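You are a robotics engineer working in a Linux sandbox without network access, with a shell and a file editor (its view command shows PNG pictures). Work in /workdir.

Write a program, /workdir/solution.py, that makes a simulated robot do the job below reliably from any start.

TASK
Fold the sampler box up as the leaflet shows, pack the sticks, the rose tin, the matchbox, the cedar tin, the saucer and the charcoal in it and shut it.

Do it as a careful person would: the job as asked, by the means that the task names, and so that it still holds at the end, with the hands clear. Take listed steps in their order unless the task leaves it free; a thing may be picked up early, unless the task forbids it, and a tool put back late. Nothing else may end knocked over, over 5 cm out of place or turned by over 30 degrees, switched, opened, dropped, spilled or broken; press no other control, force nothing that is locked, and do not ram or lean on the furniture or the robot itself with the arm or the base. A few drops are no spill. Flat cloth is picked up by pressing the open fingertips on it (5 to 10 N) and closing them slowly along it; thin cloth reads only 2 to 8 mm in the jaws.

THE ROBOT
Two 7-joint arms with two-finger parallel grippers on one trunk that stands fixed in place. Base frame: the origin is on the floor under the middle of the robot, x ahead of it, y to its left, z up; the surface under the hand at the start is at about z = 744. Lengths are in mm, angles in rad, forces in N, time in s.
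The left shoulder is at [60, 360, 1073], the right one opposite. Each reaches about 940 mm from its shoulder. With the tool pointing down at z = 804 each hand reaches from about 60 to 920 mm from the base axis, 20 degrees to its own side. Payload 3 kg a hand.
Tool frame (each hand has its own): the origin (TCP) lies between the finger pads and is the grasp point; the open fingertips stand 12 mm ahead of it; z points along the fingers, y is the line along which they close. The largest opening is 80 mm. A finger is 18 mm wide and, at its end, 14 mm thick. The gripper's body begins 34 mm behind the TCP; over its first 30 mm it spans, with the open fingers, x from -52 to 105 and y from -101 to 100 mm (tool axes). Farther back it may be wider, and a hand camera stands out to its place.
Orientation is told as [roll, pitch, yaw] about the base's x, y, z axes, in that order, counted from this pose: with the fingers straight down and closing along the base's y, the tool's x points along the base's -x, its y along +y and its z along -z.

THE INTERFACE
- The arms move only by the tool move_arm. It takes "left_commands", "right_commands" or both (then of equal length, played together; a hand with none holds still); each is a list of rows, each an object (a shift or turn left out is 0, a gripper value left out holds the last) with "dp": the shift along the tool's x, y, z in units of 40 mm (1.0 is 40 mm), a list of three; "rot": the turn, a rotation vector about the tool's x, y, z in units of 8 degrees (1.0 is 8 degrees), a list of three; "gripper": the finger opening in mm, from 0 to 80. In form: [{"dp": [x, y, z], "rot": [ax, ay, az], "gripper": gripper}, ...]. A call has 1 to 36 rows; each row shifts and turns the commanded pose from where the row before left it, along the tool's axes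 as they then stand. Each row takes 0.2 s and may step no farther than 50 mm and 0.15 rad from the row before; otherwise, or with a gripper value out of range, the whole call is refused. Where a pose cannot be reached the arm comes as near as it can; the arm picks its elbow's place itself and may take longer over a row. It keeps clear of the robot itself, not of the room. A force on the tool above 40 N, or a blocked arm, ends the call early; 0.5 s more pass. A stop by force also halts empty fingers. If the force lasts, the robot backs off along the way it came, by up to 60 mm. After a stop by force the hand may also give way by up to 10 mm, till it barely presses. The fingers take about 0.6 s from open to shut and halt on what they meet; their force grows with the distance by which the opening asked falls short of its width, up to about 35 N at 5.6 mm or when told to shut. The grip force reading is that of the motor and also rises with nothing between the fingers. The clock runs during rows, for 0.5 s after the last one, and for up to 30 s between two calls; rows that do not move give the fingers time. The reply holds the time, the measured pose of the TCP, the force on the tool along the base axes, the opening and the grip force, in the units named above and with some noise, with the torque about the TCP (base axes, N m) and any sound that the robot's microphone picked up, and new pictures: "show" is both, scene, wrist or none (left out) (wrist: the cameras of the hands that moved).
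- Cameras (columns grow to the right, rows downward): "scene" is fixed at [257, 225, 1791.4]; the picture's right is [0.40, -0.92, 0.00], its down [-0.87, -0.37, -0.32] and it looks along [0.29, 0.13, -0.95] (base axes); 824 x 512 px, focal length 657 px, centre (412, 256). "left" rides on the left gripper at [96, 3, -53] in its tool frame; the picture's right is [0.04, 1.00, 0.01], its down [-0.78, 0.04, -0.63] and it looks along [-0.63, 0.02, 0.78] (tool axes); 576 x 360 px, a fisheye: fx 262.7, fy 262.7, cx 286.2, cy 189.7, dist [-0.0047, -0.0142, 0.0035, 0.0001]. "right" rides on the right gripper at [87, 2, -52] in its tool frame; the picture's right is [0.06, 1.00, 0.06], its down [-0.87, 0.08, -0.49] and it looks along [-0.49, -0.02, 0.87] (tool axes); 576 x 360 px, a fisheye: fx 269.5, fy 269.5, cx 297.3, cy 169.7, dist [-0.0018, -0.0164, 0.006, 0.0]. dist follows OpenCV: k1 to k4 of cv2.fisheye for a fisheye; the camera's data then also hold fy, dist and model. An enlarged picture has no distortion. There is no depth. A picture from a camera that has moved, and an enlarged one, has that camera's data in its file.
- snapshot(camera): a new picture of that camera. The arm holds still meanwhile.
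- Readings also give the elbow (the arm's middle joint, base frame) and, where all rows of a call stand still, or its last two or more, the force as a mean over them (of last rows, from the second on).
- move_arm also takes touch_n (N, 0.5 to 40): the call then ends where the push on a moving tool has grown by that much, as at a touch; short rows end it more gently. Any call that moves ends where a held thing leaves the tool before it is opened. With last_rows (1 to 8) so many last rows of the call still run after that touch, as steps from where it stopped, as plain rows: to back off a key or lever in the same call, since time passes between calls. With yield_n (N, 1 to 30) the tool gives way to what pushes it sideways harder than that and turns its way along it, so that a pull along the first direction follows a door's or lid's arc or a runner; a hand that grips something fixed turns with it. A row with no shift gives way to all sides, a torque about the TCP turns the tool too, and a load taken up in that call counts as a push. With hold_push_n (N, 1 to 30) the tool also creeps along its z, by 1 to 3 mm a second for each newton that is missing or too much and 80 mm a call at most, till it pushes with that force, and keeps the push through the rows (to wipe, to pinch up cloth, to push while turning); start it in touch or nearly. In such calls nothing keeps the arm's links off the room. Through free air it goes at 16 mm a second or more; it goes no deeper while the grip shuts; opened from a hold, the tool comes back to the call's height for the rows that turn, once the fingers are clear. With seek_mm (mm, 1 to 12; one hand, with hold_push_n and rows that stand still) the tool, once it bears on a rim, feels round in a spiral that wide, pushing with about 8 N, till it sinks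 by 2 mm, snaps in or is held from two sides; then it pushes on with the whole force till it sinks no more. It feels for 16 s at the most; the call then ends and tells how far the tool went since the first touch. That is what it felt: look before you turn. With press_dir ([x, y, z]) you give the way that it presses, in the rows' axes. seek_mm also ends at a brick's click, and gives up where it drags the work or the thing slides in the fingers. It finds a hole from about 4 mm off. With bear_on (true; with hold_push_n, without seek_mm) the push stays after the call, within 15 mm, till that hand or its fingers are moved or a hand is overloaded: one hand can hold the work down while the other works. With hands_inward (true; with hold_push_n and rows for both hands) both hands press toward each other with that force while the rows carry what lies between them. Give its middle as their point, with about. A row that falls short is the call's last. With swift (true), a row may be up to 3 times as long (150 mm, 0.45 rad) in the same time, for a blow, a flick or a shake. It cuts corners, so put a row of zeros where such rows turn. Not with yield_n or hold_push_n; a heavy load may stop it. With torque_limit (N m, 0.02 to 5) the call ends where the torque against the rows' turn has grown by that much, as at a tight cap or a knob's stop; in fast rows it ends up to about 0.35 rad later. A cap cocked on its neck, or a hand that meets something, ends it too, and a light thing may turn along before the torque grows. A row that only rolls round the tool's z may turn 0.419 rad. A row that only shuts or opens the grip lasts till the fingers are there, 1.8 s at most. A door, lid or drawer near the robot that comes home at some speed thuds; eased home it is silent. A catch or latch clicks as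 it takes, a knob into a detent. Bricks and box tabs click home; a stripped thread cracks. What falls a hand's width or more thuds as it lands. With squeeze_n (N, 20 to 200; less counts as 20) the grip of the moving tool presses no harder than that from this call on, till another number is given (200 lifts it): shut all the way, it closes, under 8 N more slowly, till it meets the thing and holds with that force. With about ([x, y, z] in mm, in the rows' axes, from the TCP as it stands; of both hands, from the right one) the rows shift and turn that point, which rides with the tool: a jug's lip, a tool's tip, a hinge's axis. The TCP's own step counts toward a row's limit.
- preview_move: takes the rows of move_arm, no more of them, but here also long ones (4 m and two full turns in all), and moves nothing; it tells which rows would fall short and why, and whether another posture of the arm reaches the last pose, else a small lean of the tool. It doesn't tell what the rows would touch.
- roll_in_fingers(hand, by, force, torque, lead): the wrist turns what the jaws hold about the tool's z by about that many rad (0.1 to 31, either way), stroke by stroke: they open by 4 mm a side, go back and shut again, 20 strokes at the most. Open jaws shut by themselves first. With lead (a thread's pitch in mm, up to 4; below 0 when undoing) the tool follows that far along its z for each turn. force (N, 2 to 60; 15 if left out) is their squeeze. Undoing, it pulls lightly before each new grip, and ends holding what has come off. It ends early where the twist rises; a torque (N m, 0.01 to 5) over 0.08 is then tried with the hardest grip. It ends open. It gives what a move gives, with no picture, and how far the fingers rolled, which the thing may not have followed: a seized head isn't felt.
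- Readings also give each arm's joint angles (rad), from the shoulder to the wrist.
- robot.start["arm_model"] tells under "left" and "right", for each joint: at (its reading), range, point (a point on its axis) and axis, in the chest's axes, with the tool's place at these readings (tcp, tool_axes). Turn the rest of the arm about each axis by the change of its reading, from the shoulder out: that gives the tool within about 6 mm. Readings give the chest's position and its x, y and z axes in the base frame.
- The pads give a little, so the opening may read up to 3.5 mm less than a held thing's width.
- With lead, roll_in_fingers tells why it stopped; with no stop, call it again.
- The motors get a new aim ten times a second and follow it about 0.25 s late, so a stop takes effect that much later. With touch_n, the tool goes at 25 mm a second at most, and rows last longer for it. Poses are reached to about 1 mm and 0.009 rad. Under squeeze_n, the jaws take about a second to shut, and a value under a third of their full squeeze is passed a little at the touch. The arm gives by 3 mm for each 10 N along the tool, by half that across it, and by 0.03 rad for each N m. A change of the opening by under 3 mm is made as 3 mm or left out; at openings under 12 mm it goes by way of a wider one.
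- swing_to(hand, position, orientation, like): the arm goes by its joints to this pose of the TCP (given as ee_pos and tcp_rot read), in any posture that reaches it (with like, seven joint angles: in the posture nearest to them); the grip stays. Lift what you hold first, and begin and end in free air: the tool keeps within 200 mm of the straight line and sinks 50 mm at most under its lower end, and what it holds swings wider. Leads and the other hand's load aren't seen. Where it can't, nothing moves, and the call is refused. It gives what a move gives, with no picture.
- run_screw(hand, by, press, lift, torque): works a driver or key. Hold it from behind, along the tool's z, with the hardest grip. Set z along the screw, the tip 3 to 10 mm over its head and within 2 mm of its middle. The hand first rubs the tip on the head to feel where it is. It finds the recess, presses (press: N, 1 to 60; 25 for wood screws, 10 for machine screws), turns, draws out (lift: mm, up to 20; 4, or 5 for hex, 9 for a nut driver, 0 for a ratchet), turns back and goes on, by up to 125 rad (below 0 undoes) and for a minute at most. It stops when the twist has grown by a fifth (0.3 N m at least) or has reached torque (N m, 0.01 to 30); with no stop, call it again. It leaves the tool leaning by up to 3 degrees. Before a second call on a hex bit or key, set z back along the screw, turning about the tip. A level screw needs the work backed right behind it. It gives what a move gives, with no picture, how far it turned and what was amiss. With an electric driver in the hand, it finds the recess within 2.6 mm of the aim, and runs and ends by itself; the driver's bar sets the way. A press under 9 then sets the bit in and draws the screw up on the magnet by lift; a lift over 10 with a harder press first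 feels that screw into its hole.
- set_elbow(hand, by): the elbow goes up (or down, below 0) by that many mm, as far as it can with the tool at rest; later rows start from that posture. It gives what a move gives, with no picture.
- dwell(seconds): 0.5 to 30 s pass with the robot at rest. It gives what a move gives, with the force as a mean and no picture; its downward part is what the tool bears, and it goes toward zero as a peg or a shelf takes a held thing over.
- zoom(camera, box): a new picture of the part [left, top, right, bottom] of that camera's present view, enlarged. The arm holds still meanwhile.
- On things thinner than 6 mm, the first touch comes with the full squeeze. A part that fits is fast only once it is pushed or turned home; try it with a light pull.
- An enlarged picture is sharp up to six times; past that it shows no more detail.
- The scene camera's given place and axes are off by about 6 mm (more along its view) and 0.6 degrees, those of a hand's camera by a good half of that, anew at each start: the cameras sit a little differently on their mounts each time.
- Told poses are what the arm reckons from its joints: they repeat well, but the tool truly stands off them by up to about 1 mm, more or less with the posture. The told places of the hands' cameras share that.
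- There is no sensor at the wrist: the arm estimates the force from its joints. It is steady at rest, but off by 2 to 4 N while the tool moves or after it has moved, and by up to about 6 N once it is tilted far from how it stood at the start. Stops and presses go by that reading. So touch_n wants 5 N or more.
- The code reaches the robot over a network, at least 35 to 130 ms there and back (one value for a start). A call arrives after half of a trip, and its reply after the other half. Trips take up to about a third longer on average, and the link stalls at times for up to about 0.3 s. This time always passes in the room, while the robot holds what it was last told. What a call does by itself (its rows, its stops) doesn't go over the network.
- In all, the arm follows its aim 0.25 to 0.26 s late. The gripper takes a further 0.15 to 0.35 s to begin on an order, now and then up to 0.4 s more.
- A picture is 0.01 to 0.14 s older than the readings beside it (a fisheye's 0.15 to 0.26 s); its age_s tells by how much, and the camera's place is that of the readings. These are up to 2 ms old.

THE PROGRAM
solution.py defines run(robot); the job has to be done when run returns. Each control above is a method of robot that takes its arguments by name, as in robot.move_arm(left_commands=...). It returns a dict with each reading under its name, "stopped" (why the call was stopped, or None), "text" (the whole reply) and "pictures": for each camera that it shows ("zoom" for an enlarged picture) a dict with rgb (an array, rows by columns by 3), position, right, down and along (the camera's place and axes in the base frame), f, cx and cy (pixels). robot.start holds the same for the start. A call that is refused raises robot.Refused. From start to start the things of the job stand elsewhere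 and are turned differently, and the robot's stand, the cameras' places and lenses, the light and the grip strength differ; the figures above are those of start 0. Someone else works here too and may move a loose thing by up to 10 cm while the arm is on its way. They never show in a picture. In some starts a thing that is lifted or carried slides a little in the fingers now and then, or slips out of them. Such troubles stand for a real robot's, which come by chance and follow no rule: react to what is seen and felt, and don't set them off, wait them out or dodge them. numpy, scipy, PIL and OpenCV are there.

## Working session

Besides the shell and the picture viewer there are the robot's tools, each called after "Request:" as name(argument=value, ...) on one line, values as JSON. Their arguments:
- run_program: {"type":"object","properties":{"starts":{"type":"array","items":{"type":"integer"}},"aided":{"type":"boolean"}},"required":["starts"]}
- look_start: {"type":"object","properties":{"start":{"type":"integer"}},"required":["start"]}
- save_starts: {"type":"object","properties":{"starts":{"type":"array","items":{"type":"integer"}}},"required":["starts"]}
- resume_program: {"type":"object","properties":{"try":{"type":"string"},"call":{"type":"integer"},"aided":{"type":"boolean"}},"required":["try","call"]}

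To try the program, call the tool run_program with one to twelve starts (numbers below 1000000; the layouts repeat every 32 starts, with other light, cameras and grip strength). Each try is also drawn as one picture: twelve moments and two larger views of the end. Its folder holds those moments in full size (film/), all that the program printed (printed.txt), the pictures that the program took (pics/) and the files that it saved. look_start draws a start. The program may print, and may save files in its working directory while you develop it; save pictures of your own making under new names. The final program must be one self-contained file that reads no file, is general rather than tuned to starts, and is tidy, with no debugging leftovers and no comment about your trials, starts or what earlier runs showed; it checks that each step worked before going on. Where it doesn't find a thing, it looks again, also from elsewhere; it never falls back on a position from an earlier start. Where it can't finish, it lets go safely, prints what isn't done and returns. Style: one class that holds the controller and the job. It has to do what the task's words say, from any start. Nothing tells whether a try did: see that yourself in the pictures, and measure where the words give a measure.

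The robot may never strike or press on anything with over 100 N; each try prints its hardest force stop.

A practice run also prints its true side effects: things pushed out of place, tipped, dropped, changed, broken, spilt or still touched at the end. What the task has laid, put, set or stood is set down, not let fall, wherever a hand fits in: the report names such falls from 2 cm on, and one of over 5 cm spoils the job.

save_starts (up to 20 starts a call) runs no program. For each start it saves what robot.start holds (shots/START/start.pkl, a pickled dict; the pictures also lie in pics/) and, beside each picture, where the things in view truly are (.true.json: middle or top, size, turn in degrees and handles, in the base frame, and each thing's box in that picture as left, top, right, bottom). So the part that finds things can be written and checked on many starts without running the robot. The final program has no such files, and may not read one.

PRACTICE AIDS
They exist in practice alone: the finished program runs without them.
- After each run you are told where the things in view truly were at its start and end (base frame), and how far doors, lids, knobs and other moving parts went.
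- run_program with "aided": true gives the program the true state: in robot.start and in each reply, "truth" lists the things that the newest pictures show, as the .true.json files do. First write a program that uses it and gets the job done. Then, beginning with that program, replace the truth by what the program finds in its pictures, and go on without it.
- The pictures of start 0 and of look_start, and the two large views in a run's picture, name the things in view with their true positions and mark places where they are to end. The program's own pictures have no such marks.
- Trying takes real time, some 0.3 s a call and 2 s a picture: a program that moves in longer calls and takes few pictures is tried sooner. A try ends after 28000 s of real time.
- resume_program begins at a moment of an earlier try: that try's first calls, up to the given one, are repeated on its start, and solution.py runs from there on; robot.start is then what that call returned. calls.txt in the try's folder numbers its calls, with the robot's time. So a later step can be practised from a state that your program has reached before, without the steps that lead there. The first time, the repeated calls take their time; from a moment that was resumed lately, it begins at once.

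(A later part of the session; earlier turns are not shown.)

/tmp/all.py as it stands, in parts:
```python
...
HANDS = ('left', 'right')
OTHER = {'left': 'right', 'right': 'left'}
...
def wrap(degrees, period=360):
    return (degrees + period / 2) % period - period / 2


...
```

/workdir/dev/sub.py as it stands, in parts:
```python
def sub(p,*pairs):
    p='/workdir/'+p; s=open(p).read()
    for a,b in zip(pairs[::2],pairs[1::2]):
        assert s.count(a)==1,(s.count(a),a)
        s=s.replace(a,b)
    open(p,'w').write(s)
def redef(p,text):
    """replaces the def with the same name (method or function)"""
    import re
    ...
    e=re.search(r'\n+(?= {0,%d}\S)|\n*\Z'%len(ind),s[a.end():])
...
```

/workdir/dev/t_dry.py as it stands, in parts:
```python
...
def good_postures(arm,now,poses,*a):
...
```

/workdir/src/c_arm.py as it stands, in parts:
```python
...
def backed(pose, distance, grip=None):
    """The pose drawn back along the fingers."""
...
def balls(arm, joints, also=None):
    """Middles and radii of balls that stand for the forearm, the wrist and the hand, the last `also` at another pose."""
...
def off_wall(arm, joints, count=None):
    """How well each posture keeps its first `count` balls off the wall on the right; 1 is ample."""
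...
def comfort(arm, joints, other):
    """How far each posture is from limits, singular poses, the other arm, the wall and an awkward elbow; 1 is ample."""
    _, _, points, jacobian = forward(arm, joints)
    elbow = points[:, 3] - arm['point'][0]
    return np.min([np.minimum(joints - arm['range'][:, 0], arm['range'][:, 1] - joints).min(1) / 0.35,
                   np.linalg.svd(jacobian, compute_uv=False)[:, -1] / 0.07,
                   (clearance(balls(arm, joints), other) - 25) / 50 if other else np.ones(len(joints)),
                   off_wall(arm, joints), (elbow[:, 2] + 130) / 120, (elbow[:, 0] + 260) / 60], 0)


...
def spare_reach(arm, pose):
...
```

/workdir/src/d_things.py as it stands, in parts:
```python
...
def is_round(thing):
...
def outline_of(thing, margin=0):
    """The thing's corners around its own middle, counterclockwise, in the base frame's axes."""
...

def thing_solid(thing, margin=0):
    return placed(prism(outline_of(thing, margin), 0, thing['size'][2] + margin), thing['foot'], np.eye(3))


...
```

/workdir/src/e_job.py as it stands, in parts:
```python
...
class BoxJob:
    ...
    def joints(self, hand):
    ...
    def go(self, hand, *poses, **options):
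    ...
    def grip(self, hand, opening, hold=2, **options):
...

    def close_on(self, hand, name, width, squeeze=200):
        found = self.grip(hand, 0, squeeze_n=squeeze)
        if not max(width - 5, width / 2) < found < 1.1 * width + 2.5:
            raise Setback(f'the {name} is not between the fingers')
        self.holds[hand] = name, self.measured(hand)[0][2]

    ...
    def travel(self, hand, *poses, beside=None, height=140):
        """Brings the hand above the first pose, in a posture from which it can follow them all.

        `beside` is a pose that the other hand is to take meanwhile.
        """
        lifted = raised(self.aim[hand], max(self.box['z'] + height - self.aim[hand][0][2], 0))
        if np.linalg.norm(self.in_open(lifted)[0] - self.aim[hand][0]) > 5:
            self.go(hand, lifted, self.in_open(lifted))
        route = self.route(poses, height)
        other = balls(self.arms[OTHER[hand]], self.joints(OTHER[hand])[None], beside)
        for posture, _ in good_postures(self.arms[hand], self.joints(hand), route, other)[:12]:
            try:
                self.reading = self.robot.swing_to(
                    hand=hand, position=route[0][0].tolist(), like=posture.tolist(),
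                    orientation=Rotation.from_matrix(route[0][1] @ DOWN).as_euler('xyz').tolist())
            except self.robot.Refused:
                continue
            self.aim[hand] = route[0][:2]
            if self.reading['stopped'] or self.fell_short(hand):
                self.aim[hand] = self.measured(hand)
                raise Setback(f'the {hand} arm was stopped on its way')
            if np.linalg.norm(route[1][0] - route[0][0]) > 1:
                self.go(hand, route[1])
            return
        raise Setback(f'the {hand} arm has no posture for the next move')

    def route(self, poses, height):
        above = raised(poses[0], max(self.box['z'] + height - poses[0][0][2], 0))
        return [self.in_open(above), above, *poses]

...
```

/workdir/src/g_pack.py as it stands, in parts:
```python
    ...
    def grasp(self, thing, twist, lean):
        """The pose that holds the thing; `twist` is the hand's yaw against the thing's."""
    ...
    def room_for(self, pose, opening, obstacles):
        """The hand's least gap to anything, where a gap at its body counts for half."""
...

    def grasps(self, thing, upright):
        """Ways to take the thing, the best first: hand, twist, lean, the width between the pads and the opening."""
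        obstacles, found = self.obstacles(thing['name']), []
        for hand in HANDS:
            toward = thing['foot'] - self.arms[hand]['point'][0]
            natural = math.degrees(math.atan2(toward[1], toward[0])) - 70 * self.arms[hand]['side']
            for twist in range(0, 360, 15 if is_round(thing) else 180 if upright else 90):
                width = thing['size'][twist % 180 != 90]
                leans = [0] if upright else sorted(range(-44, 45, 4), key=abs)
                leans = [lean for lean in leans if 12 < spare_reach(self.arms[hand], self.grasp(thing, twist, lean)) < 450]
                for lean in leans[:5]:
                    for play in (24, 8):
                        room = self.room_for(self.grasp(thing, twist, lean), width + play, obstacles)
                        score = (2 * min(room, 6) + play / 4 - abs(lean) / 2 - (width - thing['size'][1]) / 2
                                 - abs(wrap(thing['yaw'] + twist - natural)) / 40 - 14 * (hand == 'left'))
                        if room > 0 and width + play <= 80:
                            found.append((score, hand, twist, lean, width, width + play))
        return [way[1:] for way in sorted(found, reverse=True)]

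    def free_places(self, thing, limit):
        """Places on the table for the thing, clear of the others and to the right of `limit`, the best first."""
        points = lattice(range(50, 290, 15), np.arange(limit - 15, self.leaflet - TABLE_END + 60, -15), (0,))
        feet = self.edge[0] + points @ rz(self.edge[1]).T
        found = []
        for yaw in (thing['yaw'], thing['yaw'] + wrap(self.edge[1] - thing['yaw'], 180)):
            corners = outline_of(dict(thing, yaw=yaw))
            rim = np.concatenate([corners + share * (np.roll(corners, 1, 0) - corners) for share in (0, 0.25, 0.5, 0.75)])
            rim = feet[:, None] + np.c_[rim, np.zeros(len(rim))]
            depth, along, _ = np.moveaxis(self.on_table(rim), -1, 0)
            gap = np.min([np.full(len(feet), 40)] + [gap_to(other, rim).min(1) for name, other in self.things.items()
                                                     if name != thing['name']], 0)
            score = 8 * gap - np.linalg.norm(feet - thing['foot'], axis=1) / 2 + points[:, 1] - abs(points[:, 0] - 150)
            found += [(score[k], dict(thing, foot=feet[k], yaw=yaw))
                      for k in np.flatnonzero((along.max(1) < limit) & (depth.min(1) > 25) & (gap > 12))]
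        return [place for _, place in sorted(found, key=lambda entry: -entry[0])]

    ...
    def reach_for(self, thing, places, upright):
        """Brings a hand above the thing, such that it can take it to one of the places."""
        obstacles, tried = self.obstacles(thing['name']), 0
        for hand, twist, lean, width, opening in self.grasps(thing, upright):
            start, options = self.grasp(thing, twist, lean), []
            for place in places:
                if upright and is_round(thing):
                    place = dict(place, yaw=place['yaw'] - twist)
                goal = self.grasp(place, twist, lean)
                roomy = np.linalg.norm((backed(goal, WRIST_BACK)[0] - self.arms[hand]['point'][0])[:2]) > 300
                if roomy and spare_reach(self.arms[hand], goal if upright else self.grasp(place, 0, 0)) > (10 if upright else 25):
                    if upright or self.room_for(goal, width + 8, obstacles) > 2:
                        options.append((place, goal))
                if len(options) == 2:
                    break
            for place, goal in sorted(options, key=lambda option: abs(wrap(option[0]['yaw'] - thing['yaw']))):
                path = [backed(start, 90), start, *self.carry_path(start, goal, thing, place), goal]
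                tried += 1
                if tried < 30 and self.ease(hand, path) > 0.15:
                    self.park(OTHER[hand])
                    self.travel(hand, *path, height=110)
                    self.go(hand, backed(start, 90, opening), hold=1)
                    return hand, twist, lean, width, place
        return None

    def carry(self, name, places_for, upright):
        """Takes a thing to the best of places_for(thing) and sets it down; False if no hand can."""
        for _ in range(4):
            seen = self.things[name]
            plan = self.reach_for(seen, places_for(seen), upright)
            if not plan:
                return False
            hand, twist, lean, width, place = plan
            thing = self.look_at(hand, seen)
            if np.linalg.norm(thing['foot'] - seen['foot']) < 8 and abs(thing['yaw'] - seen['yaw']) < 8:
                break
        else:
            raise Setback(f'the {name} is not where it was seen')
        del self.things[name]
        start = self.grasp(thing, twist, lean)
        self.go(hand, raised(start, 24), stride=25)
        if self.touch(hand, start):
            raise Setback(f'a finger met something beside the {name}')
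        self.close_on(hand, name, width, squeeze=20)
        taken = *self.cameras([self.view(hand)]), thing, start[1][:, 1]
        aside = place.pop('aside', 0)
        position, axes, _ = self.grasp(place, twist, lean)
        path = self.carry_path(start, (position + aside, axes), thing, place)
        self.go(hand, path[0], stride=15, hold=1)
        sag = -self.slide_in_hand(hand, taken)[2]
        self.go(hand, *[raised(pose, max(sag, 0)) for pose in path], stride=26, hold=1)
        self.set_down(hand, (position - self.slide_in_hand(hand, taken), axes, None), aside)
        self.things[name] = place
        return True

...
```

```bash
cd /workdir; dev/py <<'EOF'
from sub import *
sub('src/c_arm.py',"                   off_wall(arm, joints), (elbow","                   off_wall(arm, joints, 10), (elbow")
sub('src/e_job.py','''        other = balls(self.arms[OTHER[hand]], self.joints(OTHER[hand])[None], beside)
        for posture, _ in good_postures(self.arms[hand], self.joints(hand), route, other)[:12]:
''','''        for posture, _ in self.postures(hand, route, beside)[:12]:
''','''    def route(self, poses, height):''','''    def postures(self, hand, route, beside=None):
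        other = balls(self.arms[OTHER[hand]], self.joints(OTHER[hand])[None], beside)
        return good_postures(self.arms[hand], self.joints(hand), route, other)

    def route(self, poses, height):''')
sub('src/d_things.py','''def thing_solid(''','''def rim_of(thing):
    """Points all along the thing's outline, around its foot."""
    corners = np.pad(outline_of(thing), ((0, 0), (0, 1)))
    shares = np.arange(0, 1, 1 if is_round(thing) else 0.05)
    return np.concatenate([corners + share * (np.roll(corners, 1, 0) - corners) for share in shares])


def thing_solid(''')
redef('src/g_pack.py','''    def grasps(self, thing, upright):
        """Ways to take the thing, the best first: hand, twist, lean and opening.

        Unless the hand is to be upright and square to the thing, it may lean or take it askew.
        """
        obstacles, found = self.obstacles(thing['name']), []
        for hand in HANDS:
            toward = thing['foot'] - self.arms[hand]['point'][0]
            natural = math.degrees(math.atan2(toward[1], toward[0])) - 70 * self.arms[hand]['side']
            for twist in range(0, 360, 180 if upright and not is_round(thing) else 15):
                along, across, _ = rim_of(dict(thing, yaw=-twist)).T
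                width = 2 * across[abs(along) < 10].max()
                merit = ((thing['size'][1] - width) / 2 - 12 * (twist % 90 > 0 and not is_round(thing))
                         - abs(wrap(thing['yaw'] + twist - natural)) / 40 - 14 * (hand == 'left'))
                leans = [0] if upright else sorted(range(-44, 45, 4), key=abs) * int(width < 72)
                leans = [lean for lean in leans if 12 < spare_reach(self.arms[hand], self.grasp(thing, twist, lean)) < 460]
                for lean in leans[:4] + leans[4::3]:
                    for opening in (min(width + 24, 80), width + 8):
                        room = self.room_for(self.grasp(thing, twist, lean), opening, obstacles)
                        if room > 0:
                            found.append((merit + 2 * min(room, 6) + (opening - width) / 4 - abs(lean) / 2, hand, twist, lean, opening))
        return [way[1:] for way in sorted(found, reverse=True)]
''')
sub('src/g_pack.py','''            corners = outline_of(dict(thing, yaw=yaw))
            rim = np.concatenate([corners + share * (np.roll(corners, 1, 0) - corners) for share in (0, 0.25, 0.5, 0.75)])
            rim = feet[:, None] + np.c_[rim, np.zeros(len(rim))]
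''','''            rim = feet[:, None] + rim_of(dict(thing, yaw=yaw))
''','for hand, twist, lean, width, opening in self.grasps','for hand, twist, lean, opening in self.grasps',
'self.room_for(goal, width + 8, obstacles) > 2','self.room_for(goal, opening, obstacles) > 0',
'''                    self.travel(hand, *path, height=110)
                    self.go(hand, backed(start, 90, opening), hold=1)
                    return hand, twist, lean, width, place
''','''                    if self.postures(hand, self.route(path, 110)):
                        self.travel(hand, *path, height=110)
                        self.go(hand, backed(start, 90, opening), hold=1)
                        return hand, twist, lean, place
''','hand, twist, lean, width, place = plan','hand, twist, lean, place = plan',"self.close_on(hand, name, width, squeeze=20)","self.close_on(hand, name, thing['size'][1], self.jaws[hand] - 2, squeeze=20)",'tried < 30','tried < 60')
sub('src/e_job.py','''width, squeeze=200):
        found = self.grip(hand, 0, squeeze_n=squeeze)
        if not max(width - 5, width / 2) < found < 1.1 * width + 2.5:''','''width, most=None, squeeze=200):
        found = self.grip(hand, 0, squeeze_n=squeeze)
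        if not max(width - 5, width / 2) < found < (most or 1.1 * width + 2.5):''')
EOF
cd dev; time FROM='pack the sticks' TO='shut the lid' OMP_NUM_THREADS=1 python3 -u t_dry.py 3 4 10 11 12 16 19 30 2>&1 | cut -c1-250
```

```text
    rose tin True [ 265. -130.    0.] 2 0 [] []
    cedar tin True [ 252. -208.    0.] 2 0 [] []
   lim,sv,clear,wall,ez,miss [0.674, 0.123, -3.146, 203.094, 89.585, -0.0] at 1 of 27 [ 1.   0.6 -0.2  2.3  0.4  0.3 -2.7] [81, 81, 81, 71, 76, 93, 110, 126, 142, 158, 173, 187, 201, 218, 231, 243, 254, 265, 274, 283, 271]
   lim,sv,clear,wall,ez,miss [0.674, 0.123, -3.146, 203.094, 89.585, -0.0] at 1 of 28 [ 1.5  0.8 -0.7  2.2  1.   0.6 -0. ] [81, 81, 81, 71, 76, 92, 108, 123, 138, 153, 167, 181, 194, 211, 223, 235, 246, 256, 266, 275, 283, 271]
   lim,sv,clear,wall,ez,miss [0.708, 0.123, -3.146, 218.297, 96.944, -0.0] at 0 of 27 [ 0.8  0.6 -0.   2.3  0.1  0.3 -2.5] [81, 81, 81, 71, 76, 93, 110, 126, 142, 158, 173, 187, 201, 218, 231, 243, 254, 265, 274, 283, 271]
   lim,sv,clear,wall,ez,miss [0.708, 0.123, -3.146, 218.297, 96.944, -0.0] at 0 of 27 [ 1.3  0.7 -0.5  2.2  0.8  0.4  0.1] [81, 81, 81, 71, 76, 93, 110, 126, 142, 158, 173, 187, 201, 218, 231, 243, 254, 265, 274, 283, 271]
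   lim,sv,clear,wall,ez,miss [0.652, 0.123, -3.146, 218.002, 84.923, -0.0] at 0 of 27 [ 1.5  0.8 -0.7  2.2  1.   0.6 -0. ] [81, 81, 81, 71, 76, 93, 110, 126, 142, 158, 173, 187, 201, 218, 231, 243, 254, 265, 274, 283, 271]
   lim,sv,clear,wall,ez,miss [0.652, 0.123, -3.146, 218.002, 84.923, -0.0] at 0 of 27 [ 1.   0.6 -0.2  2.3  0.4  0.3 -2.7] [81, 81, 81, 71, 76, 93, 110, 126, 142, 158, 173, 187, 201, 218, 231, 243, 254, 265, 274, 283, 271]
   lim,sv,clear,wall,ez,miss [0.657, 0.123, -3.146, 168.139, 85.975, -0.0] at 1 of 27 [ 1.3  0.6 -0.5  2.2  0.7  0.4 -3. ] [81, 81, 81, 71, 76, 93, 110, 126, 142, 158, 173, 187, 201, 218, 231, 243, 254, 265, 274, 283, 271]
   lim,sv,clear,wall,ez,miss [0.315, 0.122, -3.146, 218.154, 74.223, -0.0] at 1 of 27 [-1.5 -0.8  2.3  2.2  1.1  0.6 -0.1] [81, 81, 81, 71, 76, 93, 110, 126, 142, 158, 173, 187, 201, 218, 231, 243, 254, 265, 274, 283, 271]
   lim,sv,clear,wall,ez,miss [0.04, 0.122, -3.146, 218.154, 74.223, -0.0] at 1 of 27 [-2.  -0.6  2.8  2.3  0.5  0.4 -2.8] [81, 81, 81, 71, 76, 93, 110, 126, 142, 158, 173, 187, 201, 218, 231, 243, 254, 265, 274, 283, 271]
   lim,sv,clear,wall,ez,miss [0.668, 0.123, -3.146, 175.027, 89.086, -0.0] at 1 of 27 [ 1.3  0.6 -0.5  2.2  0.7  0.4 -3. ] [81, 81, 81, 71, 76, 93, 110, 126, 142, 158, 173, 187, 201, 218, 231, 243, 254, 265, 274, 283, 271]
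   lim,sv,clear,wall,ez,miss [0.665, 0.123, -3.146, 200.917, 87.832, -0.0] at 1 of 27 [ 1.4  0.7 -0.6  2.2  0.9  0.5  0.1] [81, 81, 81, 71, 76, 93, 110, 126, 142, 158, 173, 187, 201, 218, 231, 243, 254, 265, 274, 283, 271]
   lim,sv,clear,wall,ez,miss [0.665, 0.123, -3.146, 200.917, 87.832, -0.0] at 1 of 29 [ 0.8  0.6 -0.1  2.3  0.2  0.3 -2.6] [81, 81, 81, 71, 76, 91, 106, 121, 135, 149, 162, 175, 188, 200, 216, 227, 238, 248, 258, 267, 275, 283, 271]
   lim,sv,clear,wall,ez,miss [0.486, 0.123, -3.146, 180.091, 73.273, -0.0] at 1 of 27 [ 1.6  0.8 -0.7  2.2  1.   0.6 -3.2] [81, 81, 81, 71, 76, 93, 110, 126, 142, 158, 173, 187, 201, 218, 231, 243, 254, 265, 274, 283, 271]
   lim,sv,clear,wall,ez,miss [0.594, 0.123, -3.146, 186.208, 72.619, -0.0] at 1 of 27 [ 1.6  0.8 -0.7  2.2  1.   0.6 -0. ] [81, 81, 81, 71, 76, 93, 110, 126, 142, 158, 173, 187, 201, 218, 231, 243, 254, 265, 274, 283, 271]
   lim,sv,clear,wall,ez,miss [0.264, 0.103, -20.994, 172.764, 0.164, -0.0] at 2 of 27 [ 1.8  1.3 -1.2  2.   1.4  1.1 -0.9] [55, 55, 55, 47, 51, 66, 81, 95, 109, 122, 135, 150, 162, 173, 184, 194, 203, 212, 220, 227, 219]
   lim,sv,clear,wall,ez,miss [0.594, 0.123, -3.146, 186.208, 72.619, -0.0] at 1 of 31 [ 1.   0.6 -0.3  2.3  0.4  0.3 -2.8] [81, 81, 81, 71, 76, 90, 103, 116, 129, 142, 154, 166, 177, 189, 200, 214, 225, 234, 244, 253, 261, 269, 276, 283, 271]
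   lim,sv,clear,wall,ez,miss [0.498, 0.123, -3.146, 165.141, 93.867, -0.0] at 1 of 27 [ 1.3  0.6 -0.5  2.2  0.7  0.4 -3. ] [81, 81, 81, 71, 76, 93, 110, 126, 142, 158, 173, 187, 201, 218, 231, 243, 254, 265, 274, 283, 271]
   lim,sv,clear,wall,ez,miss [0.049, 0.101, -32.267, 156.567, 73.47, -0.0] at 2 of 27 [ 1.1  0.7 -0.4  2.1  0.5  0.5 -3.6] [55, 55, 55, 47, 51, 66, 81, 95, 109, 122, 135, 150, 162, 173, 184, 194, 203, 212, 220, 227, 219]
   lim,sv,clear,wall,ez,miss [0.481, 0.101, -25.426, 156.567, 43.874, -0.0] at 2 of 36 [ 1.8  1.2 -1.1  2.   1.3  1.  -0.9] [55, 55, 55, 47, 51, 61, 70, 79, 88, 97, 106, 114, 122, 131, 138, 149, 156, 164, 171, 177, 184, 190, 196, 202, 208, 213, 218, 
   lim,sv,clear,wall,ez,miss [0.576, 0.123, -3.146, 175.027, 68.563, -0.0] at 1 of 27 [ 1.6  0.8 -0.8  2.2  1.   0.6 -0. ] [81, 81, 81, 71, 76, 93, 110, 126, 142, 158, 173, 187, 201, 218, 231, 243, 254, 265, 274, 283, 271]
   lim,sv,clear,wall,ez,miss [0.264, 0.103, -20.994, 172.764, 0.164, -0.0] at 2 of 27 [ 1.8  1.3 -1.2  2.   1.4  1.1 -0.9] [55, 55, 55, 47, 51, 66, 81, 95, 109, 122, 135, 150, 162, 173, 184, 194, 203, 212, 220, 227, 219]
   lim,sv,clear,wall,ez,miss [0.576, 0.123, -3.146, 175.027, 68.563, -0.0] at 1 of 33 [ 1.1  0.6 -0.3  2.3  0.4  0.4 -2.8] [81, 81, 81, 71, 76, 88, 100, 112, 124, 136, 147, 158, 169, 179, 189, 199, 213, 222, 231, 240, 248, 256, 263, 270, 277, 283, 27
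   lim,sv,clear,wall,ez,miss [0.13, 0.122, -3.146, 155.564, 81.879, -0.0] at 1 of 27 [ 1.5  0.8 -0.7  2.2  1.   0.6 -3.1] [81, 81, 81, 71, 76, 93, 110, 126, 142, 158, 173, 187, 201, 218, 231, 243, 254, 265, 274, 283, 271]
   lim,sv,clear,wall,ez,miss [0.049, 0.101, -32.267, 156.567, 73.47, -0.0] at 2 of 27 [ 1.1  0.7 -0.4  2.1  0.5  0.5 -3.6] [55, 55, 55, 47, 51, 66, 81, 95, 109, 122, 135, 150, 162, 173, 184, 194, 203, 212, 220, 227, 219]
   lim,sv,clear,wall,ez,miss [0.694, 0.123, -3.146, 168.139, 93.948, -0.0] at 0 of 27 [ 1.1  0.6 -0.3  2.2  0.5  0.4  0.3] [81, 81, 81, 71, 76, 93, 110, 126, 142, 158, 173, 187, 201, 218, 231, 243, 254, 265, 274, 283, 271]
   lim,sv,clear,wall,ez,miss [0.481, 0.101, -25.426, 156.567, 43.874, -0.0] at 2 of 36 [ 1.8  1.2 -1.1  2.   1.3  1.  -0.9] [55, 55, 55, 47, 51, 61, 70, 79, 88, 97, 106, 114, 122, 131, 138, 149, 156, 164, 171, 177, 184, 190, 196, 202, 208, 213, 218, 
    matchbox True [ 75. -85.   0.] 2 4 [('l', 0, 0), ('l', 180, 0), ('l', 0, 0), ('l', 180, 0)] [1.0, 0.0, 1.0, 1.0, 1.0, 0.0, 1.0, 1.0]
   lim,sv,clear,wall,ez,miss [0.694, 0.123, -3.146, 168.139, 93.948, -0.0] at 0 of 35 [ 0.6  0.6  0.1  2.3 -0.2  0.3 -2.3] [81, 81, 81, 71, 76, 87, 98, 109, 120, 131, 141, 151, 161, 171, 180, 190, 199, 212, 220, 228, 236, 244, 251, 258, 265, 271, 277
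   lim,sv,clear,wall,ez,miss [0.02, 0.123, -3.146, 152.014, 96.933, -0.0] at 1 of 27 [ 1.3  0.6 -0.5  2.2  0.7  0.4 -3. ] [81, 81, 81, 71, 76, 93, 110, 126, 142, 158, 173, 187, 201, 218, 231, 243, 254, 265, 274, 283, 271]
   lim,sv,clear,wall,ez,miss [0.025, 0.123, -10.573, 154.733, 97.034, -0.0] at 2 of 27 [ 0.8  0.6 -0.1  2.3  0.2  0.3 -2.6] [81, 81, 81, 71, 76, 93, 110, 126, 142, 158, 173, 187, 201, 218, 231, 243, 254, 265, 274, 283, 271]
   lim,sv,clear,wall,ez,miss [0.018, 0.123, -3.146, 163.535, 89.971, -0.0] at 1 of 27 [ 1.   0.6 -0.2  2.3  0.4  0.3  0.4] [81, 81, 81, 71, 76, 93, 110, 126, 142, 158, 173, 187, 201, 218, 231, 243, 254, 265, 274, 283, 271]
   lim,sv,clear,wall,ez,miss [0.02, 0.123, -19.288, 163.535, 60.002, -0.0] at 2 of 28 [ 0.2  0.6  0.4  2.2 -0.6  0.4 -2. ] [81, 81, 81, 71, 76, 92, 108, 123, 138, 153, 167, 181, 194, 211, 223, 235, 246, 256, 266, 275, 283, 271]
   lim,sv,clear,wall,ez,miss [0.046, 0.123, -3.146, 187.985, 85.589, -0.0] at 1 of 27 [-2.  -0.6  2.8  2.3  0.5  0.4 -2.8] [81, 81, 81, 71, 76, 93, 110, 126, 142, 158, 173, 187, 201, 218, 231, 243, 254, 265, 274, 283, 271]
   lim,sv,clear,wall,ez,miss [0.171, 0.123, -3.146, 187.985, 85.589, -0.0] at 1 of 30 [-1.5 -0.8  2.3  2.2  1.1  0.6 -0.1] [81, 81, 81, 71, 76, 90, 104, 118, 132, 145, 158, 170, 183, 194, 210, 221, 231, 241, 251, 260, 268, 276, 283, 271]
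   lim,sv,clear,wall,ez,miss [0.674, 0.123, -3.146, 203.094, 89.585, -0.0] at 1 of 27 [ 1.   0.6 -0.2  2.3  0.4  0.3 -2.7] [81, 81, 81, 71, 76, 93, 110, 126, 142, 158, 173, 187, 201, 218, 231, 243, 254, 265, 274, 283, 271]
    saucer True [  50. -179.    0.] 2 0 [] []
   lim,sv,clear,wall,ez,miss [0.674, 0.123, -3.146, 203.094, 89.585, -0.0] at 1 of 28 [ 1.5  0.8 -0.7  2.2  1.   0.6 -0. ] [81, 81, 81, 71, 76, 92, 108, 123, 138, 153, 167, 181, 194, 211, 223, 235, 246, 256, 266, 275, 283, 271]
   lim,sv,clear,wall,ez,miss [0.708, 0.123, -3.146, 218.297, 96.944, -0.0] at 0 of 27 [ 0.8  0.6 -0.   2.3  0.1  0.3 -2.5] [81, 81, 81, 71, 76, 93, 110, 126, 142, 158, 173, 187, 201, 218, 231, 243, 254, 265, 274, 283, 271]
   lim,sv,clear,wall,ez,miss [0.708, 0.123, -3.146, 218.297, 96.944, -0.0] at 0 of 27 [ 1.3  0.7 -0.5  2.2  0.8  0.4  0.1] [81, 81, 81, 71, 76, 93, 110, 126, 142, 158, 173, 187, 201, 218, 231, 243, 254, 265, 274, 283, 271]
   lim,sv,clear,wall,ez,miss [0.652, 0.123, -3.146, 218.002, 84.923, -0.0] at 0 of 27 [ 1.5  0.8 -0.7  2.2  1.   0.6 -0. ] [81, 81, 81, 71, 76, 93, 110, 126, 142, 158, 173, 187, 201, 218, 231, 243, 254, 265, 274, 283, 271]
   lim,sv,clear,wall,ez,miss [0.652, 0.123, -3.146, 218.002, 84.923, -0.0] at 0 of 27 [ 1.   0.6 -0.2  2.3  0.4  0.3 -2.7] [81, 81, 81, 71, 76, 93, 110, 126, 142, 158, 173, 187, 201, 218, 231, 243, 254, 265, 274, 283, 271]
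   lim,sv,clear,wall,ez,miss [0.657, 0.123, -3.146, 168.139, 85.975, -0.0] at 1 of 27 [ 1.3  0.6 -0.5  2.2  0.7  0.4 -3. ] [81, 81, 81, 71, 76, 93, 110, 126, 142, 158, 173, 187, 201, 218, 231, 243, 254, 265, 274, 283, 271]
   lim,sv,clear,wall,ez,miss [0.315, 0.122, -3.146, 218.154, 74.223, -0.0] at 1 of 27 [-1.5 -0.8  2.3  2.2  1.1  0.6 -0.1] [81, 81, 81, 71, 76, 93, 110, 126, 142, 158, 173, 187, 201, 218, 231, 243, 254, 265, 274, 283, 271]
   lim,sv,clear,wall,ez,miss [0.04, 0.122, -3.146, 218.154, 74.223, -0.0] at 1 of 27 [-2.  -0.6  2.8  2.3  0.5  0.4 -2.8] [81, 81, 81, 71, 76, 93, 110, 126, 142, 158, 173, 187, 201, 218, 231, 243, 254, 265, 274, 283, 271]
   lim,sv,clear,wall,ez,miss [0.668, 0.123, -3.146, 175.027, 89.086, -0.0] at 1 of 27 [ 1.3  0.6 -0.5  2.2  0.7  0.4 -3. ] [81, 81, 81, 71, 76, 93, 110, 126, 142, 158, 173, 187, 201, 218, 231, 243, 254, 265, 274, 283, 271]
    rose tin True [451. -98.   0.] 2 0 [] []
   lim,sv,clear,wall,ez,miss [0.665, 0.123, -3.146, 200.917, 87.832, -0.0] at 1 of 27 [ 1.4  0.7 -0.6  2.2  0.9  0.5  0.1] [81, 81, 81, 71, 76, 93, 110, 126, 142, 158, 173, 187, 201, 218, 231, 243, 254, 265, 274, 283, 271]
   lim,sv,clear,wall,ez,miss [0.665, 0.123, -3.146, 200.917, 87.832, -0.0] at 1 of 29 [ 0.8  0.6 -0.1  2.3  0.2  0.3 -2.6] [81, 81, 81, 71, 76, 91, 106, 121, 135, 149, 162, 175, 188, 200, 216, 227, 238, 248, 258, 267, 275, 283, 271]
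   lim,sv,clear,wall,ez,miss [0.486, 0.123, -3.146, 180.091, 73.273, -0.0] at 1 of 27 [ 1.6  0.8 -0.7  2.2  1.   0.6 -3.2] [81, 81, 81, 71, 76, 93, 110, 126, 142, 158, 173, 187, 201, 218, 231, 243, 254, 265, 274, 283, 271]
   lim,sv,clear,wall,ez,miss [0.594, 0.123, -3.146, 186.208, 72.619, -0.0] at 1 of 27 [ 1.6  0.8 -0.7  2.2  1.   0.6 -0. ] [81, 81, 81, 71, 76, 93, 110, 126, 142, 158, 173, 187, 201, 218, 231, 243, 254, 265, 274, 283, 271]
   lim,sv,clear,wall,ez,miss [0.594, 0.123, -3.146, 186.208, 72.619, -0.0] at 1 of 31 [ 1.   0.6 -0.3  2.3  0.4  0.3 -2.8] [81, 81, 81, 71, 76, 90, 103, 116, 129, 142, 154, 166, 177, 189, 200, 214, 225, 234, 244, 253, 261, 269, 276, 283, 271]
   lim,sv,clear,wall,ez,miss [0.498, 0.123, -3.146, 165.141, 93.867, -0.0] at 1 of 27 [ 1.3  0.6 -0.5  2.2  0.7  0.4 -3. ] [81, 81, 81, 71, 76, 93, 110, 126, 142, 158, 173, 187, 201, 218, 231, 243, 254, 265, 274, 283, 271]
   lim,sv,clear,wall,ez,miss [0.576, 0.123, -3.146, 175.027, 68.563, -0.0] at 1 of 27 [ 1.6  0.8 -0.8  2.2  1.   0.6 -0. ] [81, 81, 81, 71, 76, 93, 110, 126, 142, 158, 173, 187, 201, 218, 231, 243, 254, 265, 274, 283, 271]
   lim,sv,clear,wall,ez,miss [0.576, 0.123, -3.146, 175.027, 68.563, -0.0] at 1 of 33 [ 1.1  0.6 -0.3  2.3  0.4  0.4 -2.8] [81, 81, 81, 71, 76, 88, 100, 112, 124, 136, 147, 158, 169, 179, 189, 199, 213, 222, 231, 240, 248, 256, 263, 270, 277, 283, 27
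    saucer True [ 414. -204.    0.] 2 0 [] []
   lim,sv,clear,wall,ez,miss [0.13, 0.122, -3.146, 155.564, 81.879, -0.0] at 1 of 27 [ 1.5  0.8 -0.7  2.2  1.   0.6 -3.1] [81, 81, 81, 71, 76, 93, 110, 126, 142, 158, 173, 187, 201, 218, 231, 243, 254, 265, 274, 283, 271]
   lim,sv,clear,wall,ez,miss [0.694, 0.123, -3.146, 168.139, 93.948, -0.0] at 0 of 27 [ 1.1  0.6 -0.3  2.2  0.5  0.4  0.3] [81, 81, 81, 71, 76, 93, 110, 126, 142, 158, 173, 187, 201, 218, 231, 243, 254, 265, 274, 283, 271]
    cedar tin True [  87. -105.    0.] 2 42 [('l', 150, 0), ('l', 165, 0), ('l', 180, 0), ('l', 75, 0), ('l', 195, 0), ('l', 60, 0)] [1.0, 1.0, 1.0, 1.0, 1.0, 1.0, 0.89, 0.0, 1.0, 1.0, 0.84, 0.0]
   lim,sv,clear,wall,ez,miss [0.508, 0.165, 9.035, 248.845, 103.231, -0.0] at 1 of 23 [-1.4 -0.9  2.3  2.2  1.2  0.7 -1.9] [151, 151, 151, 139, 145, 160, 174, 188, 201, 213, 229, 240, 250, 260, 269, 277, 265]
   lim,sv,clear,wall,ez,miss [0.073, 0.164, 9.035, 248.845, 111.063, -0.0] at 1 of 33 [-0.3  1.   1.   2.1 -1.3  0.8 -3.5] [151, 151, 151, 139, 145, 153, 161, 168, 175, 182, 189, 196, 203, 209, 216, 226, 232, 238, 243, 249, 254, 259, 264, 268, 273, 2
   lim,sv,clear,wall,ez,miss [0.783, 0.165, 9.035, 262.702, 134.293, -0.0] at 1 of 23 [ 1.5  0.7 -0.6  2.2  0.8  0.5 -1.8] [151, 151, 151, 139, 145, 160, 174, 188, 201, 213, 229, 240, 250, 260, 269, 277, 265]
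   lim,sv,clear,wall,ez,miss [0.005, 0.165, 9.035, 262.702, 137.582, -0.0] at 1 of 35 [-0.1  0.9  0.9  2.2 -1.2  0.7 -3.6] [151, 151, 151, 139, 145, 152, 159, 166, 173, 179, 186, 192, 198, 204, 210, 216, 226, 231, 237, 242, 247, 252, 256, 261, 265, 2
   lim,sv,clear,wall,ez,miss [0.766, 0.164, 9.035, 238.746, 130.38, -0.0] at 1 of 23 [ 0.3  0.6  0.4  2.2 -0.6  0.4 -0.7] [151, 151, 151, 139, 145, 160, 174, 188, 201, 213, 229, 240, 250, 260, 269, 277, 265]
   lim,sv,clear,wall,ez,miss [0.003, 0.164, 9.035, 238.746, 130.38, -0.0] at 1 of 31 [-0.1  0.9  0.9  2.2 -1.2  0.7 -3.6] [151, 151, 151, 139, 145, 154, 162, 170, 178, 186, 194, 201, 208, 215, 226, 233, 239, 245, 251, 257, 262, 267, 272, 277, 265]
   lim,sv,clear,wall,ez,miss [0.752, 0.166, 9.035, 279.375, 151.727, -0.0] at 1 of 23 [ 1.1  0.6 -0.3  2.2  0.4  0.4 -1.5] [151, 151, 151, 139, 145, 160, 174, 188, 201, 213, 229, 240, 250, 260, 269, 277, 265]
   lim,sv,clear,wall,ez,miss [0.731, 0.166, 9.035, 279.375, 151.727, -0.0] at 1 of 36 [ 1.7  0.8 -0.8  2.2  1.   0.6  1.3] [151, 151, 151, 139, 145, 152, 159, 165, 172, 178, 184, 190, 196, 202, 208, 213, 219, 228, 234, 239, 243, 248, 253, 257, 261, 2
   lim,sv,clear,wall,ez,miss [0.787, 0.165, 9.035, 233.094, 141.755, -0.0] at 1 of 23 [ 1.5  0.7 -0.6  2.2  0.9  0.5 -1.8] [151, 151, 151, 139, 145, 160, 174, 188, 201, 213, 229, 240, 250, 260, 269, 277, 265]
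   lim,sv,clear,wall,ez,miss [0.052, 0.164, 9.035, 233.094, 111.247, -0.0] at 1 of 29 [-0.2  1.   1.   2.1 -1.3  0.8 -3.5] [151, 151, 151, 139, 145, 155, 164, 173, 182, 191, 199, 207, 215, 227, 234, 241, 248, 254, 260, 266, 272, 277, 265]
   lim,sv,clear,wall,ez,miss [0.746, 0.167, 9.035, 284.038, 153.782, -0.0] at 1 of 23 [ 1.   0.6 -0.2  2.2  0.3  0.3 -1.4] [151, 151, 151, 139, 145, 160, 174, 188, 201, 213, 229, 240, 250, 260, 269, 277, 265]
    charcoal True [360. -50.   0.] 2 0 [] []
   lim,sv,clear,wall,ez,miss [0.67, 0.167, 9.035, 284.038, 153.782, -0.0] at 1 of 34 [ 1.6  0.7 -0.7  2.2  0.9  0.5  1.3] [151, 151, 151, 139, 145, 153, 160, 167, 174, 181, 188, 194, 201, 207, 213, 219, 229, 234, 240, 245, 250, 255, 260, 264, 269, 27
   lim,sv,clear,wall,ez,miss [0.789, 0.164, 9.035, 232.274, 130.549, -0.0] at 1 of 23 [ 1.7  0.8 -0.8  2.2  1.   0.6 -1.9] [151, 151, 151, 139, 145, 160, 174, 188, 201, 213, 229, 240, 250, 260, 269, 277, 265]
   lim,sv,clear,wall,ez,miss [0.032, 0.164, 9.035, 232.274, 113.808, -0.0] at 1 of 27 [-0.2  0.9  0.9  2.1 -1.2  0.8 -3.6] [151, 151, 151, 139, 145, 156, 167, 177, 187, 196, 206, 215, 227, 236, 243, 251, 258, 265, 271, 277, 265]
   lim,sv,clear,wall,ez,miss [0.746, 0.166, 9.035, 284.152, 152.582, -0.0] at 1 of 23 [ 1.   0.6 -0.2  2.2  0.3  0.3 -1.4] [151, 151, 151, 139, 145, 160, 174, 188, 201, 213, 229, 240, 250, 260, 269, 277, 265]
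   lim,sv,clear,wall,ez,miss [0.663, 0.166, 9.035, 284.152, 152.582, -0.0] at 1 of 32 [ 1.6  0.7 -0.7  2.2  0.9  0.5  1.3] [151, 151, 151, 139, 145, 153, 161, 169, 177, 184, 192, 199, 206, 212, 219, 229, 236, 242, 247, 253, 258, 263, 268, 272, 277, 2
   lim,sv,clear,wall,ez,miss [0.754, 0.164, 9.035, 236.342, 131.301, -0.0] at 1 of 24 [ 0.5  0.6  0.3  2.2 -0.5  0.4 -0.9] [151, 151, 151, 139, 145, 159, 172, 184, 196, 208, 219, 234, 243, 253, 261, 269, 277, 265]
   lim,sv,clear,wall,ez,miss [0.078, 0.165, 9.035, 236.342, 88.583, -0.0] at 1 of 25 [-0.3  1.   1.   2.1 -1.3  0.9 -3.5] [151, 151, 151, 139, 145, 158, 170, 181, 193, 203, 214, 228, 237, 246, 255, 263, 270, 277, 265]
   lim,sv,clear,wall,ez,miss [0.748, 0.166, 9.035, 273.571, 148.753, -0.0] at 1 of 23 [ 1.1  0.6 -0.2  2.2  0.3  0.3 -1.4] [151, 151, 151, 139, 145, 160, 174, 188, 201, 213, 229, 240, 250, 260, 269, 277, 265]
   lim,sv,clear,wall,ez,miss [0.689, 0.166, 9.035, 273.571, 148.753, -0.0] at 1 of 30 [ 1.6  0.8 -0.7  2.2  1.   0.6  1.3] [151, 151, 151, 139, 145, 154, 163, 172, 180, 188, 196, 204, 212, 219, 230, 237, 243, 250, 256, 261, 267, 272, 277, 265]
   lim,sv,clear,wall,ez,miss [0.141, 0.171, 9.035, 245.021, 16.461, -0.0] at 1 of 23 [-0.4  1.3  1.2  2.1 -1.6  1.1 -3.5] [151, 151, 151, 139, 145, 160, 174, 188, 201, 213, 229, 240, 250, 260, 269, 277, 265]
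    matchbox True [ 455. -149.    0.] 2 0 [] []
   lim,sv,clear,wall,ez,miss [0.743, 0.167, 9.035, 245.021, 153.678, -0.0] at 1 of 26 [ 0.9  0.6 -0.1  2.3  0.2  0.3 -1.3] [151, 151, 151, 139, 145, 157, 168, 179, 189, 200, 209, 219, 232, 241, 249, 257, 264, 270, 277, 265]
   lim,sv,clear,wall,ez,miss [0.758, 0.167, 9.035, 257.719, 153.904, -0.0] at 1 of 23 [ 0.4  0.6  0.3  2.2 -0.5  0.4 -0.8] [151, 151, 151, 139, 145, 160, 174, 188, 201, 213, 229, 240, 250, 260, 269, 277, 265]
   lim,sv,clear,wall,ez,miss [0.25, 0.167, 9.035, 257.719, 153.904, -0.0] at 1 of 28 [ 1.   0.6 -0.1  2.2  0.2  0.3  1.8] [151, 151, 151, 139, 145, 155, 165, 175, 184, 193, 202, 211, 219, 231, 239, 246, 253, 259, 265, 271, 277, 265]
   lim,sv,clear,wall,ez,miss [0.745, 0.167, 9.035, 239.524, 153.693, -0.0] at 1 of 28 [ 1.   0.6 -0.1  2.2  0.2  0.3 -1.3] [151, 151, 151, 139, 145, 155, 165, 175, 184, 193, 202, 211, 219, 231, 239, 246, 253, 259, 265, 271, 277, 265]
   lim,sv,clear,wall,ez,miss [0.756, 0.164, 9.035, 245.021, 123.309, -0.0] at 1 of 23 [-0.1  0.8  0.8  2.2 -1.1  0.6 -0.5] [151, 151, 151, 139, 145, 160, 174, 188, 201, 213, 229, 240, 250, 260, 269, 277, 265]
   lim,sv,clear,wall,ez,miss [0.588, 0.166, 9.035, 245.021, 151.535, -0.0] at 1 of 26 [ 1.5  0.7 -0.6  2.2  0.8  0.5  1.4] [151, 151, 151, 139, 145, 157, 168, 179, 189, 200, 209, 219, 232, 241, 249, 257, 264, 270, 277, 265]
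   lim,sv,clear,wall,ez,miss [0.697, 0.167, 9.035, 226.62, 154.566, -0.0] at 1 of 30 [ 1.1  0.6 -0.2  2.2  0.3  0.3 -1.4] [151, 151, 151, 139, 145, 154, 163, 172, 180, 188, 196, 204, 212, 219, 230, 237, 243, 250, 256, 261, 267, 272, 277, 265]
   lim,sv,clear,wall,ez,miss [0.767, 0.164, 9.035, 236.342, 125.744, -0.0] at 1 of 24 [ 1.8  0.9 -0.8  2.2  1.1  0.7  1.2] [151, 151, 151, 139, 145, 159, 172, 184, 196, 208, 219, 234, 243, 253, 261, 269, 277, 265]
   lim,sv,clear,wall,ez,miss [0.761, 0.164, 9.035, 236.342, 125.744, -0.0] at 1 of 25 [ 1.3  0.6 -0.4  2.2  0.6  0.4 -1.6] [151, 151, 151, 139, 145, 158, 170, 181, 193, 203, 214, 228, 237, 246, 255, 263, 270, 277, 265]
   lim,sv,clear,wall,ez,miss [0.053, 0.166, 9.035, 219.398, 81.913, -0.0] at 1 of 23 [-0.2  1.   1.   2.1 -1.3  0.8 -3.5] [151, 151, 151, 139, 145, 160, 174, 188, 201, 213, 229, 240, 250, 260, 269, 277, 265]
   lim,sv,clear,wall,ez,miss [0.551, 0.166, 9.035, 219.398, 146.944, -0.0] at 1 of 32 [ 0.9  0.6 -0.1  2.3  0.1  0.3 -1.3] [151, 151, 151, 139, 145, 153, 161, 169, 177, 184, 192, 199, 206, 212, 219, 229, 236, 242, 247, 253, 258, 263, 268, 272, 277, 2
   lim,sv,clear,wall,ez,miss [0.486, 0.167, 9.035, 232.274, 153.328, -0.0] at 1 of 23 [ 1.3  0.6 -0.4  2.2  0.6  0.4  1.5] [151, 151, 151, 139, 145, 160, 174, 188, 201, 213, 229, 240, 250, 260, 269, 277, 265]
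   lim,sv,clear,wall,ez,miss [0.743, 0.167, 9.035, 232.274, 153.328, -0.0] at 1 of 27 [ 0.8  0.6  0.1  2.3 -0.1  0.3 -1.1] [151, 151, 151, 139, 145, 156, 167, 177, 187, 196, 206, 215, 227, 236, 243, 251, 258, 265, 271, 277, 265]
   lim,sv,clear,wall,ez,miss [0.057, 0.166, 9.035, 218.35, 75.487, -0.0] at 1 of 23 [-0.2  1.   1.   2.1 -1.3  0.8 -3.5] [151, 151, 151, 139, 145, 160, 174, 188, 201, 213, 229, 240, 250, 260, 269, 277, 265]
   lim,sv,clear,wall,ez,miss [0.484, 0.164, 9.035, 218.35, 119.063, -0.0] at 0 of 34 [ 0.6  0.6  0.2  2.2 -0.3  0.3 -1. ] [151, 151, 151, 139, 145, 153, 160, 167, 174, 181, 188, 194, 201, 207, 213, 219, 229, 234, 240, 245, 250, 255, 260, 264, 269, 27
   lim,sv,clear,wall,ez,miss [0.514, 0.166, 9.035, 233.094, 150.027, -0.0] at 1 of 23 [ 1.4  0.6 -0.5  2.2  0.7  0.4  1.5] [151, 151, 151, 139, 145, 160, 174, 188, 201, 213, 229, 240, 250, 260, 269, 277, 265]
   lim,sv,clear,wall,ez,miss [0.742, 0.166, 9.035, 233.094, 150.027, -0.0] at 1 of 29 [ 0.8  0.6  0.   2.3 -0.   0.3 -1.2] [151, 151, 151, 139, 145, 155, 164, 173, 182, 191, 199, 207, 215, 227, 234, 241, 248, 254, 260, 266, 272, 277, 265]
   lim,sv,clear,wall,ez,miss [0.171, 0.165, 9.035, 223.548, 95.629, -0.0] at 0 of 23 [ 1.8  0.9 -0.9  2.2  1.2  0.7  1.2] [151, 151, 151, 139, 145, 160, 174, 188, 201, 213, 229, 240, 250, 260, 269, 277, 265]
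   lim,sv,clear,wall,ez,miss [0.038, 0.166, 9.035, 223.548, 145.933, -0.0] at 1 of 36 [ 1.   0.6 -0.1  2.2  0.2  0.3 -1.4] [151, 151, 151, 139, 145, 152, 159, 165, 172, 178, 184, 190, 196, 202, 208, 213, 219, 228, 234, 239, 243, 248, 253, 257, 261, 2
   lim,sv,clear,wall,ez,miss [0.508, 0.165, 9.035, 248.845, 103.231, -0.0] at 1 of 23 [-1.4 -0.9  2.3  2.2  1.2  0.7 -1.9] [151, 151, 151, 139, 145, 160, 174, 188, 201, 213, 229, 240, 250, 260, 269, 277, 265]
   lim,sv,clear,wall,ez,miss [0.073, 0.164, 9.035, 248.845, 111.063, -0.0] at 1 of 33 [-0.3  1.   1.   2.1 -1.3  0.8 -3.5] [151, 151, 151, 139, 145, 153, 161, 168, 175, 182, 189, 196, 203, 209, 216, 226, 232, 238, 243, 249, 254, 259, 264, 268, 273, 2
   lim,sv,clear,wall,ez,miss [0.344, 0.167, 9.035, 238.746, 155.846, -0.0] at 1 of 23 [ 1.1  0.6 -0.3  2.2  0.4  0.4  1.7] [151, 151, 151, 139, 145, 160, 174, 188, 201, 213, 229, 240, 250, 260, 269, 277, 265]
   lim,sv,clear,wall,ez,miss [0.523, 0.167, 9.035, 238.746, 155.846, -0.0] at 1 of 31 [ 0.6  0.6  0.2  2.2 -0.4  0.4 -0.9] [151, 151, 151, 139, 145, 154, 162, 170, 178, 186, 194, 201, 208, 215, 226, 233, 239, 245, 251, 257, 262, 267, 272, 277, 265]
   lim,sv,clear,wall,ez,miss [0.424, 0.165, 9.035, 234.638, 98.561, -0.0] at 1 of 23 [-1.4 -0.9  2.3  2.2  1.2  0.7  1.2] [151, 151, 151, 139, 145, 160, 174, 188, 201, 213, 229, 240, 250, 260, 269, 277, 265]
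   lim,sv,clear,wall,ez,miss [0.141, 0.165, 9.035, 234.638, 98.561, -0.0] at 1 of 35 [-1.8 -0.6  2.7  2.2  0.6  0.4 -1.6] [151, 151, 151, 139, 145, 152, 159, 166, 173, 179, 186, 192, 198, 204, 210, 216, 226, 231, 237, 242, 247, 252, 256, 261, 265, 26
   lim,sv,clear,wall,ez,miss [0.783, 0.165, 9.035, 262.702, 134.293, -0.0] at 1 of 23 [ 1.5  0.7 -0.6  2.2  0.8  0.5 -1.8] [151, 151, 151, 139, 145, 160, 174, 188, 201, 213, 229, 240, 250, 260, 269, 277, 265]
   lim,sv,clear,wall,ez,miss [0.005, 0.165, 9.035, 262.702, 137.582, -0.0] at 1 of 35 [-0.1  0.9  0.9  2.2 -1.2  0.7 -3.6] [151, 151, 151, 139, 145, 152, 159, 166, 173, 179, 186, 192, 198, 204, 210, 216, 226, 231, 237, 242, 247, 252, 256, 261, 265, 2
   lim,sv,clear,wall,ez,miss [0.666, 0.164, 9.035, 248.845, 104.331, -0.0] at 1 of 23 [ 1.8  0.9 -0.9  2.2  1.2  0.7  1.2] [151, 151, 151, 139, 145, 160, 174, 188, 201, 213, 229, 240, 250, 260, 269, 277, 265]
   lim,sv,clear,wall,ez,miss [0.666, 0.164, 9.035, 248.845, 104.331, -0.0] at 1 of 33 [ 1.3  0.6 -0.4  2.2  0.6  0.4 -1.6] [151, 151, 151, 139, 145, 153, 161, 168, 175, 182, 189, 196, 203, 209, 216, 226, 232, 238, 243, 249, 254, 259, 264, 268, 273, 2
   lim,sv,clear,wall,ez,miss [0.766, 0.164, 9.035, 238.746, 130.38, -0.0] at 1 of 23 [ 0.3  0.6  0.4  2.2 -0.6  0.4 -0.7] [151, 151, 151, 139, 145, 160, 174, 188, 201, 213, 229, 240, 250, 260, 269, 277, 265]
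   lim,sv,clear,wall,ez,miss [0.003, 0.164, 9.035, 238.746, 130.38, -0.0] at 1 of 31 [-0.1  0.9  0.9  2.2 -1.2  0.7 -3.6] [151, 151, 151, 139, 145, 154, 162, 170, 178, 186, 194, 201, 208, 215, 226, 233, 239, 245, 251, 257, 262, 267, 272, 277, 265]
   lim,sv,clear,wall,ez,miss [0.752, 0.166, 9.035, 279.375, 151.727, -0.0] at 1 of 23 [ 1.1  0.6 -0.3  2.2  0.4  0.4 -1.5] [151, 151, 151, 139, 145, 160, 174, 188, 201, 213, 229, 240, 250, 260, 269, 277, 265]
   lim,sv,clear,wall,ez,miss [0.731, 0.166, 9.035, 279.375, 151.727, -0.0] at 1 of 36 [ 1.7  0.8 -0.8  2.2  1.   0.6  1.3] [151, 151, 151, 139, 145, 152, 159, 165, 172, 178, 184, 190, 196, 202, 208, 213, 219, 228, 234, 239, 243, 248, 253, 257, 261, 2
   lim,sv,clear,wall,ez,miss [0.787, 0.165, 9.035, 233.094, 141.755, -0.0] at 1 of 23 [ 1.5  0.7 -0.6  2.2  0.9  0.5 -1.8] [151, 151, 151, 139, 145, 160, 174, 188, 201, 213, 229, 240, 250, 260, 269, 277, 265]
   lim,sv,clear,wall,ez,miss [0.052, 0.164, 9.035, 233.094, 111.247, -0.0] at 1 of 29 [-0.2  1.   1.   2.1 -1.3  0.8 -3.5] [151, 151, 151, 139, 145, 155, 164, 173, 182, 191, 199, 207, 215, 227, 234, 241, 248, 254, 260, 266, 272, 277, 265]
   lim,sv,clear,wall,ez,miss [0.746, 0.167, 9.035, 284.038, 153.782, -0.0] at 1 of 23 [ 1.   0.6 -0.2  2.2  0.3  0.3 -1.4] [151, 151, 151, 139, 145, 160, 174, 188, 201, 213, 229, 240, 250, 260, 269, 277, 265]
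    saucer True [ 54. -43.   0.] 2 48 [('l', 45, 0), ('l', 60, 0), ('l', 30, 0), ('l', 75, 0), ('l', 15, 0), ('l', 90, 0)] [1.0, 0.38, 1.0, 0.37, 1.0, 0.39, 1.0, 1.0, 1.0, 0.39, 1.0, 1.0]
    charcoal True [316. -75.   0.] 2 0 [] []
    matchbox True [ 469. -130.    0.] 2 0 [] []
3 518s st,ro,ma,ce,ce,sa,sa,ch,ch
4 524s st,ro,ro,ma,ce,ce,sa,ch
10 476s st,ro,ma,ma,ce,sa,sa,ch
11 530s st,ro,ro,ma,ce,sa,sa,ch
12 486s st,ro,ma,ce,sa,ch,ch
16 487s st,ro,ma,ma,ce,sa,ch
19 470s st,ro,ma,ce,sa,ch
30 468s st,ro,ma,ma,ce,sa,ch
real	0m36.477s
user	1m8.898s
sys	0m0.144s
```

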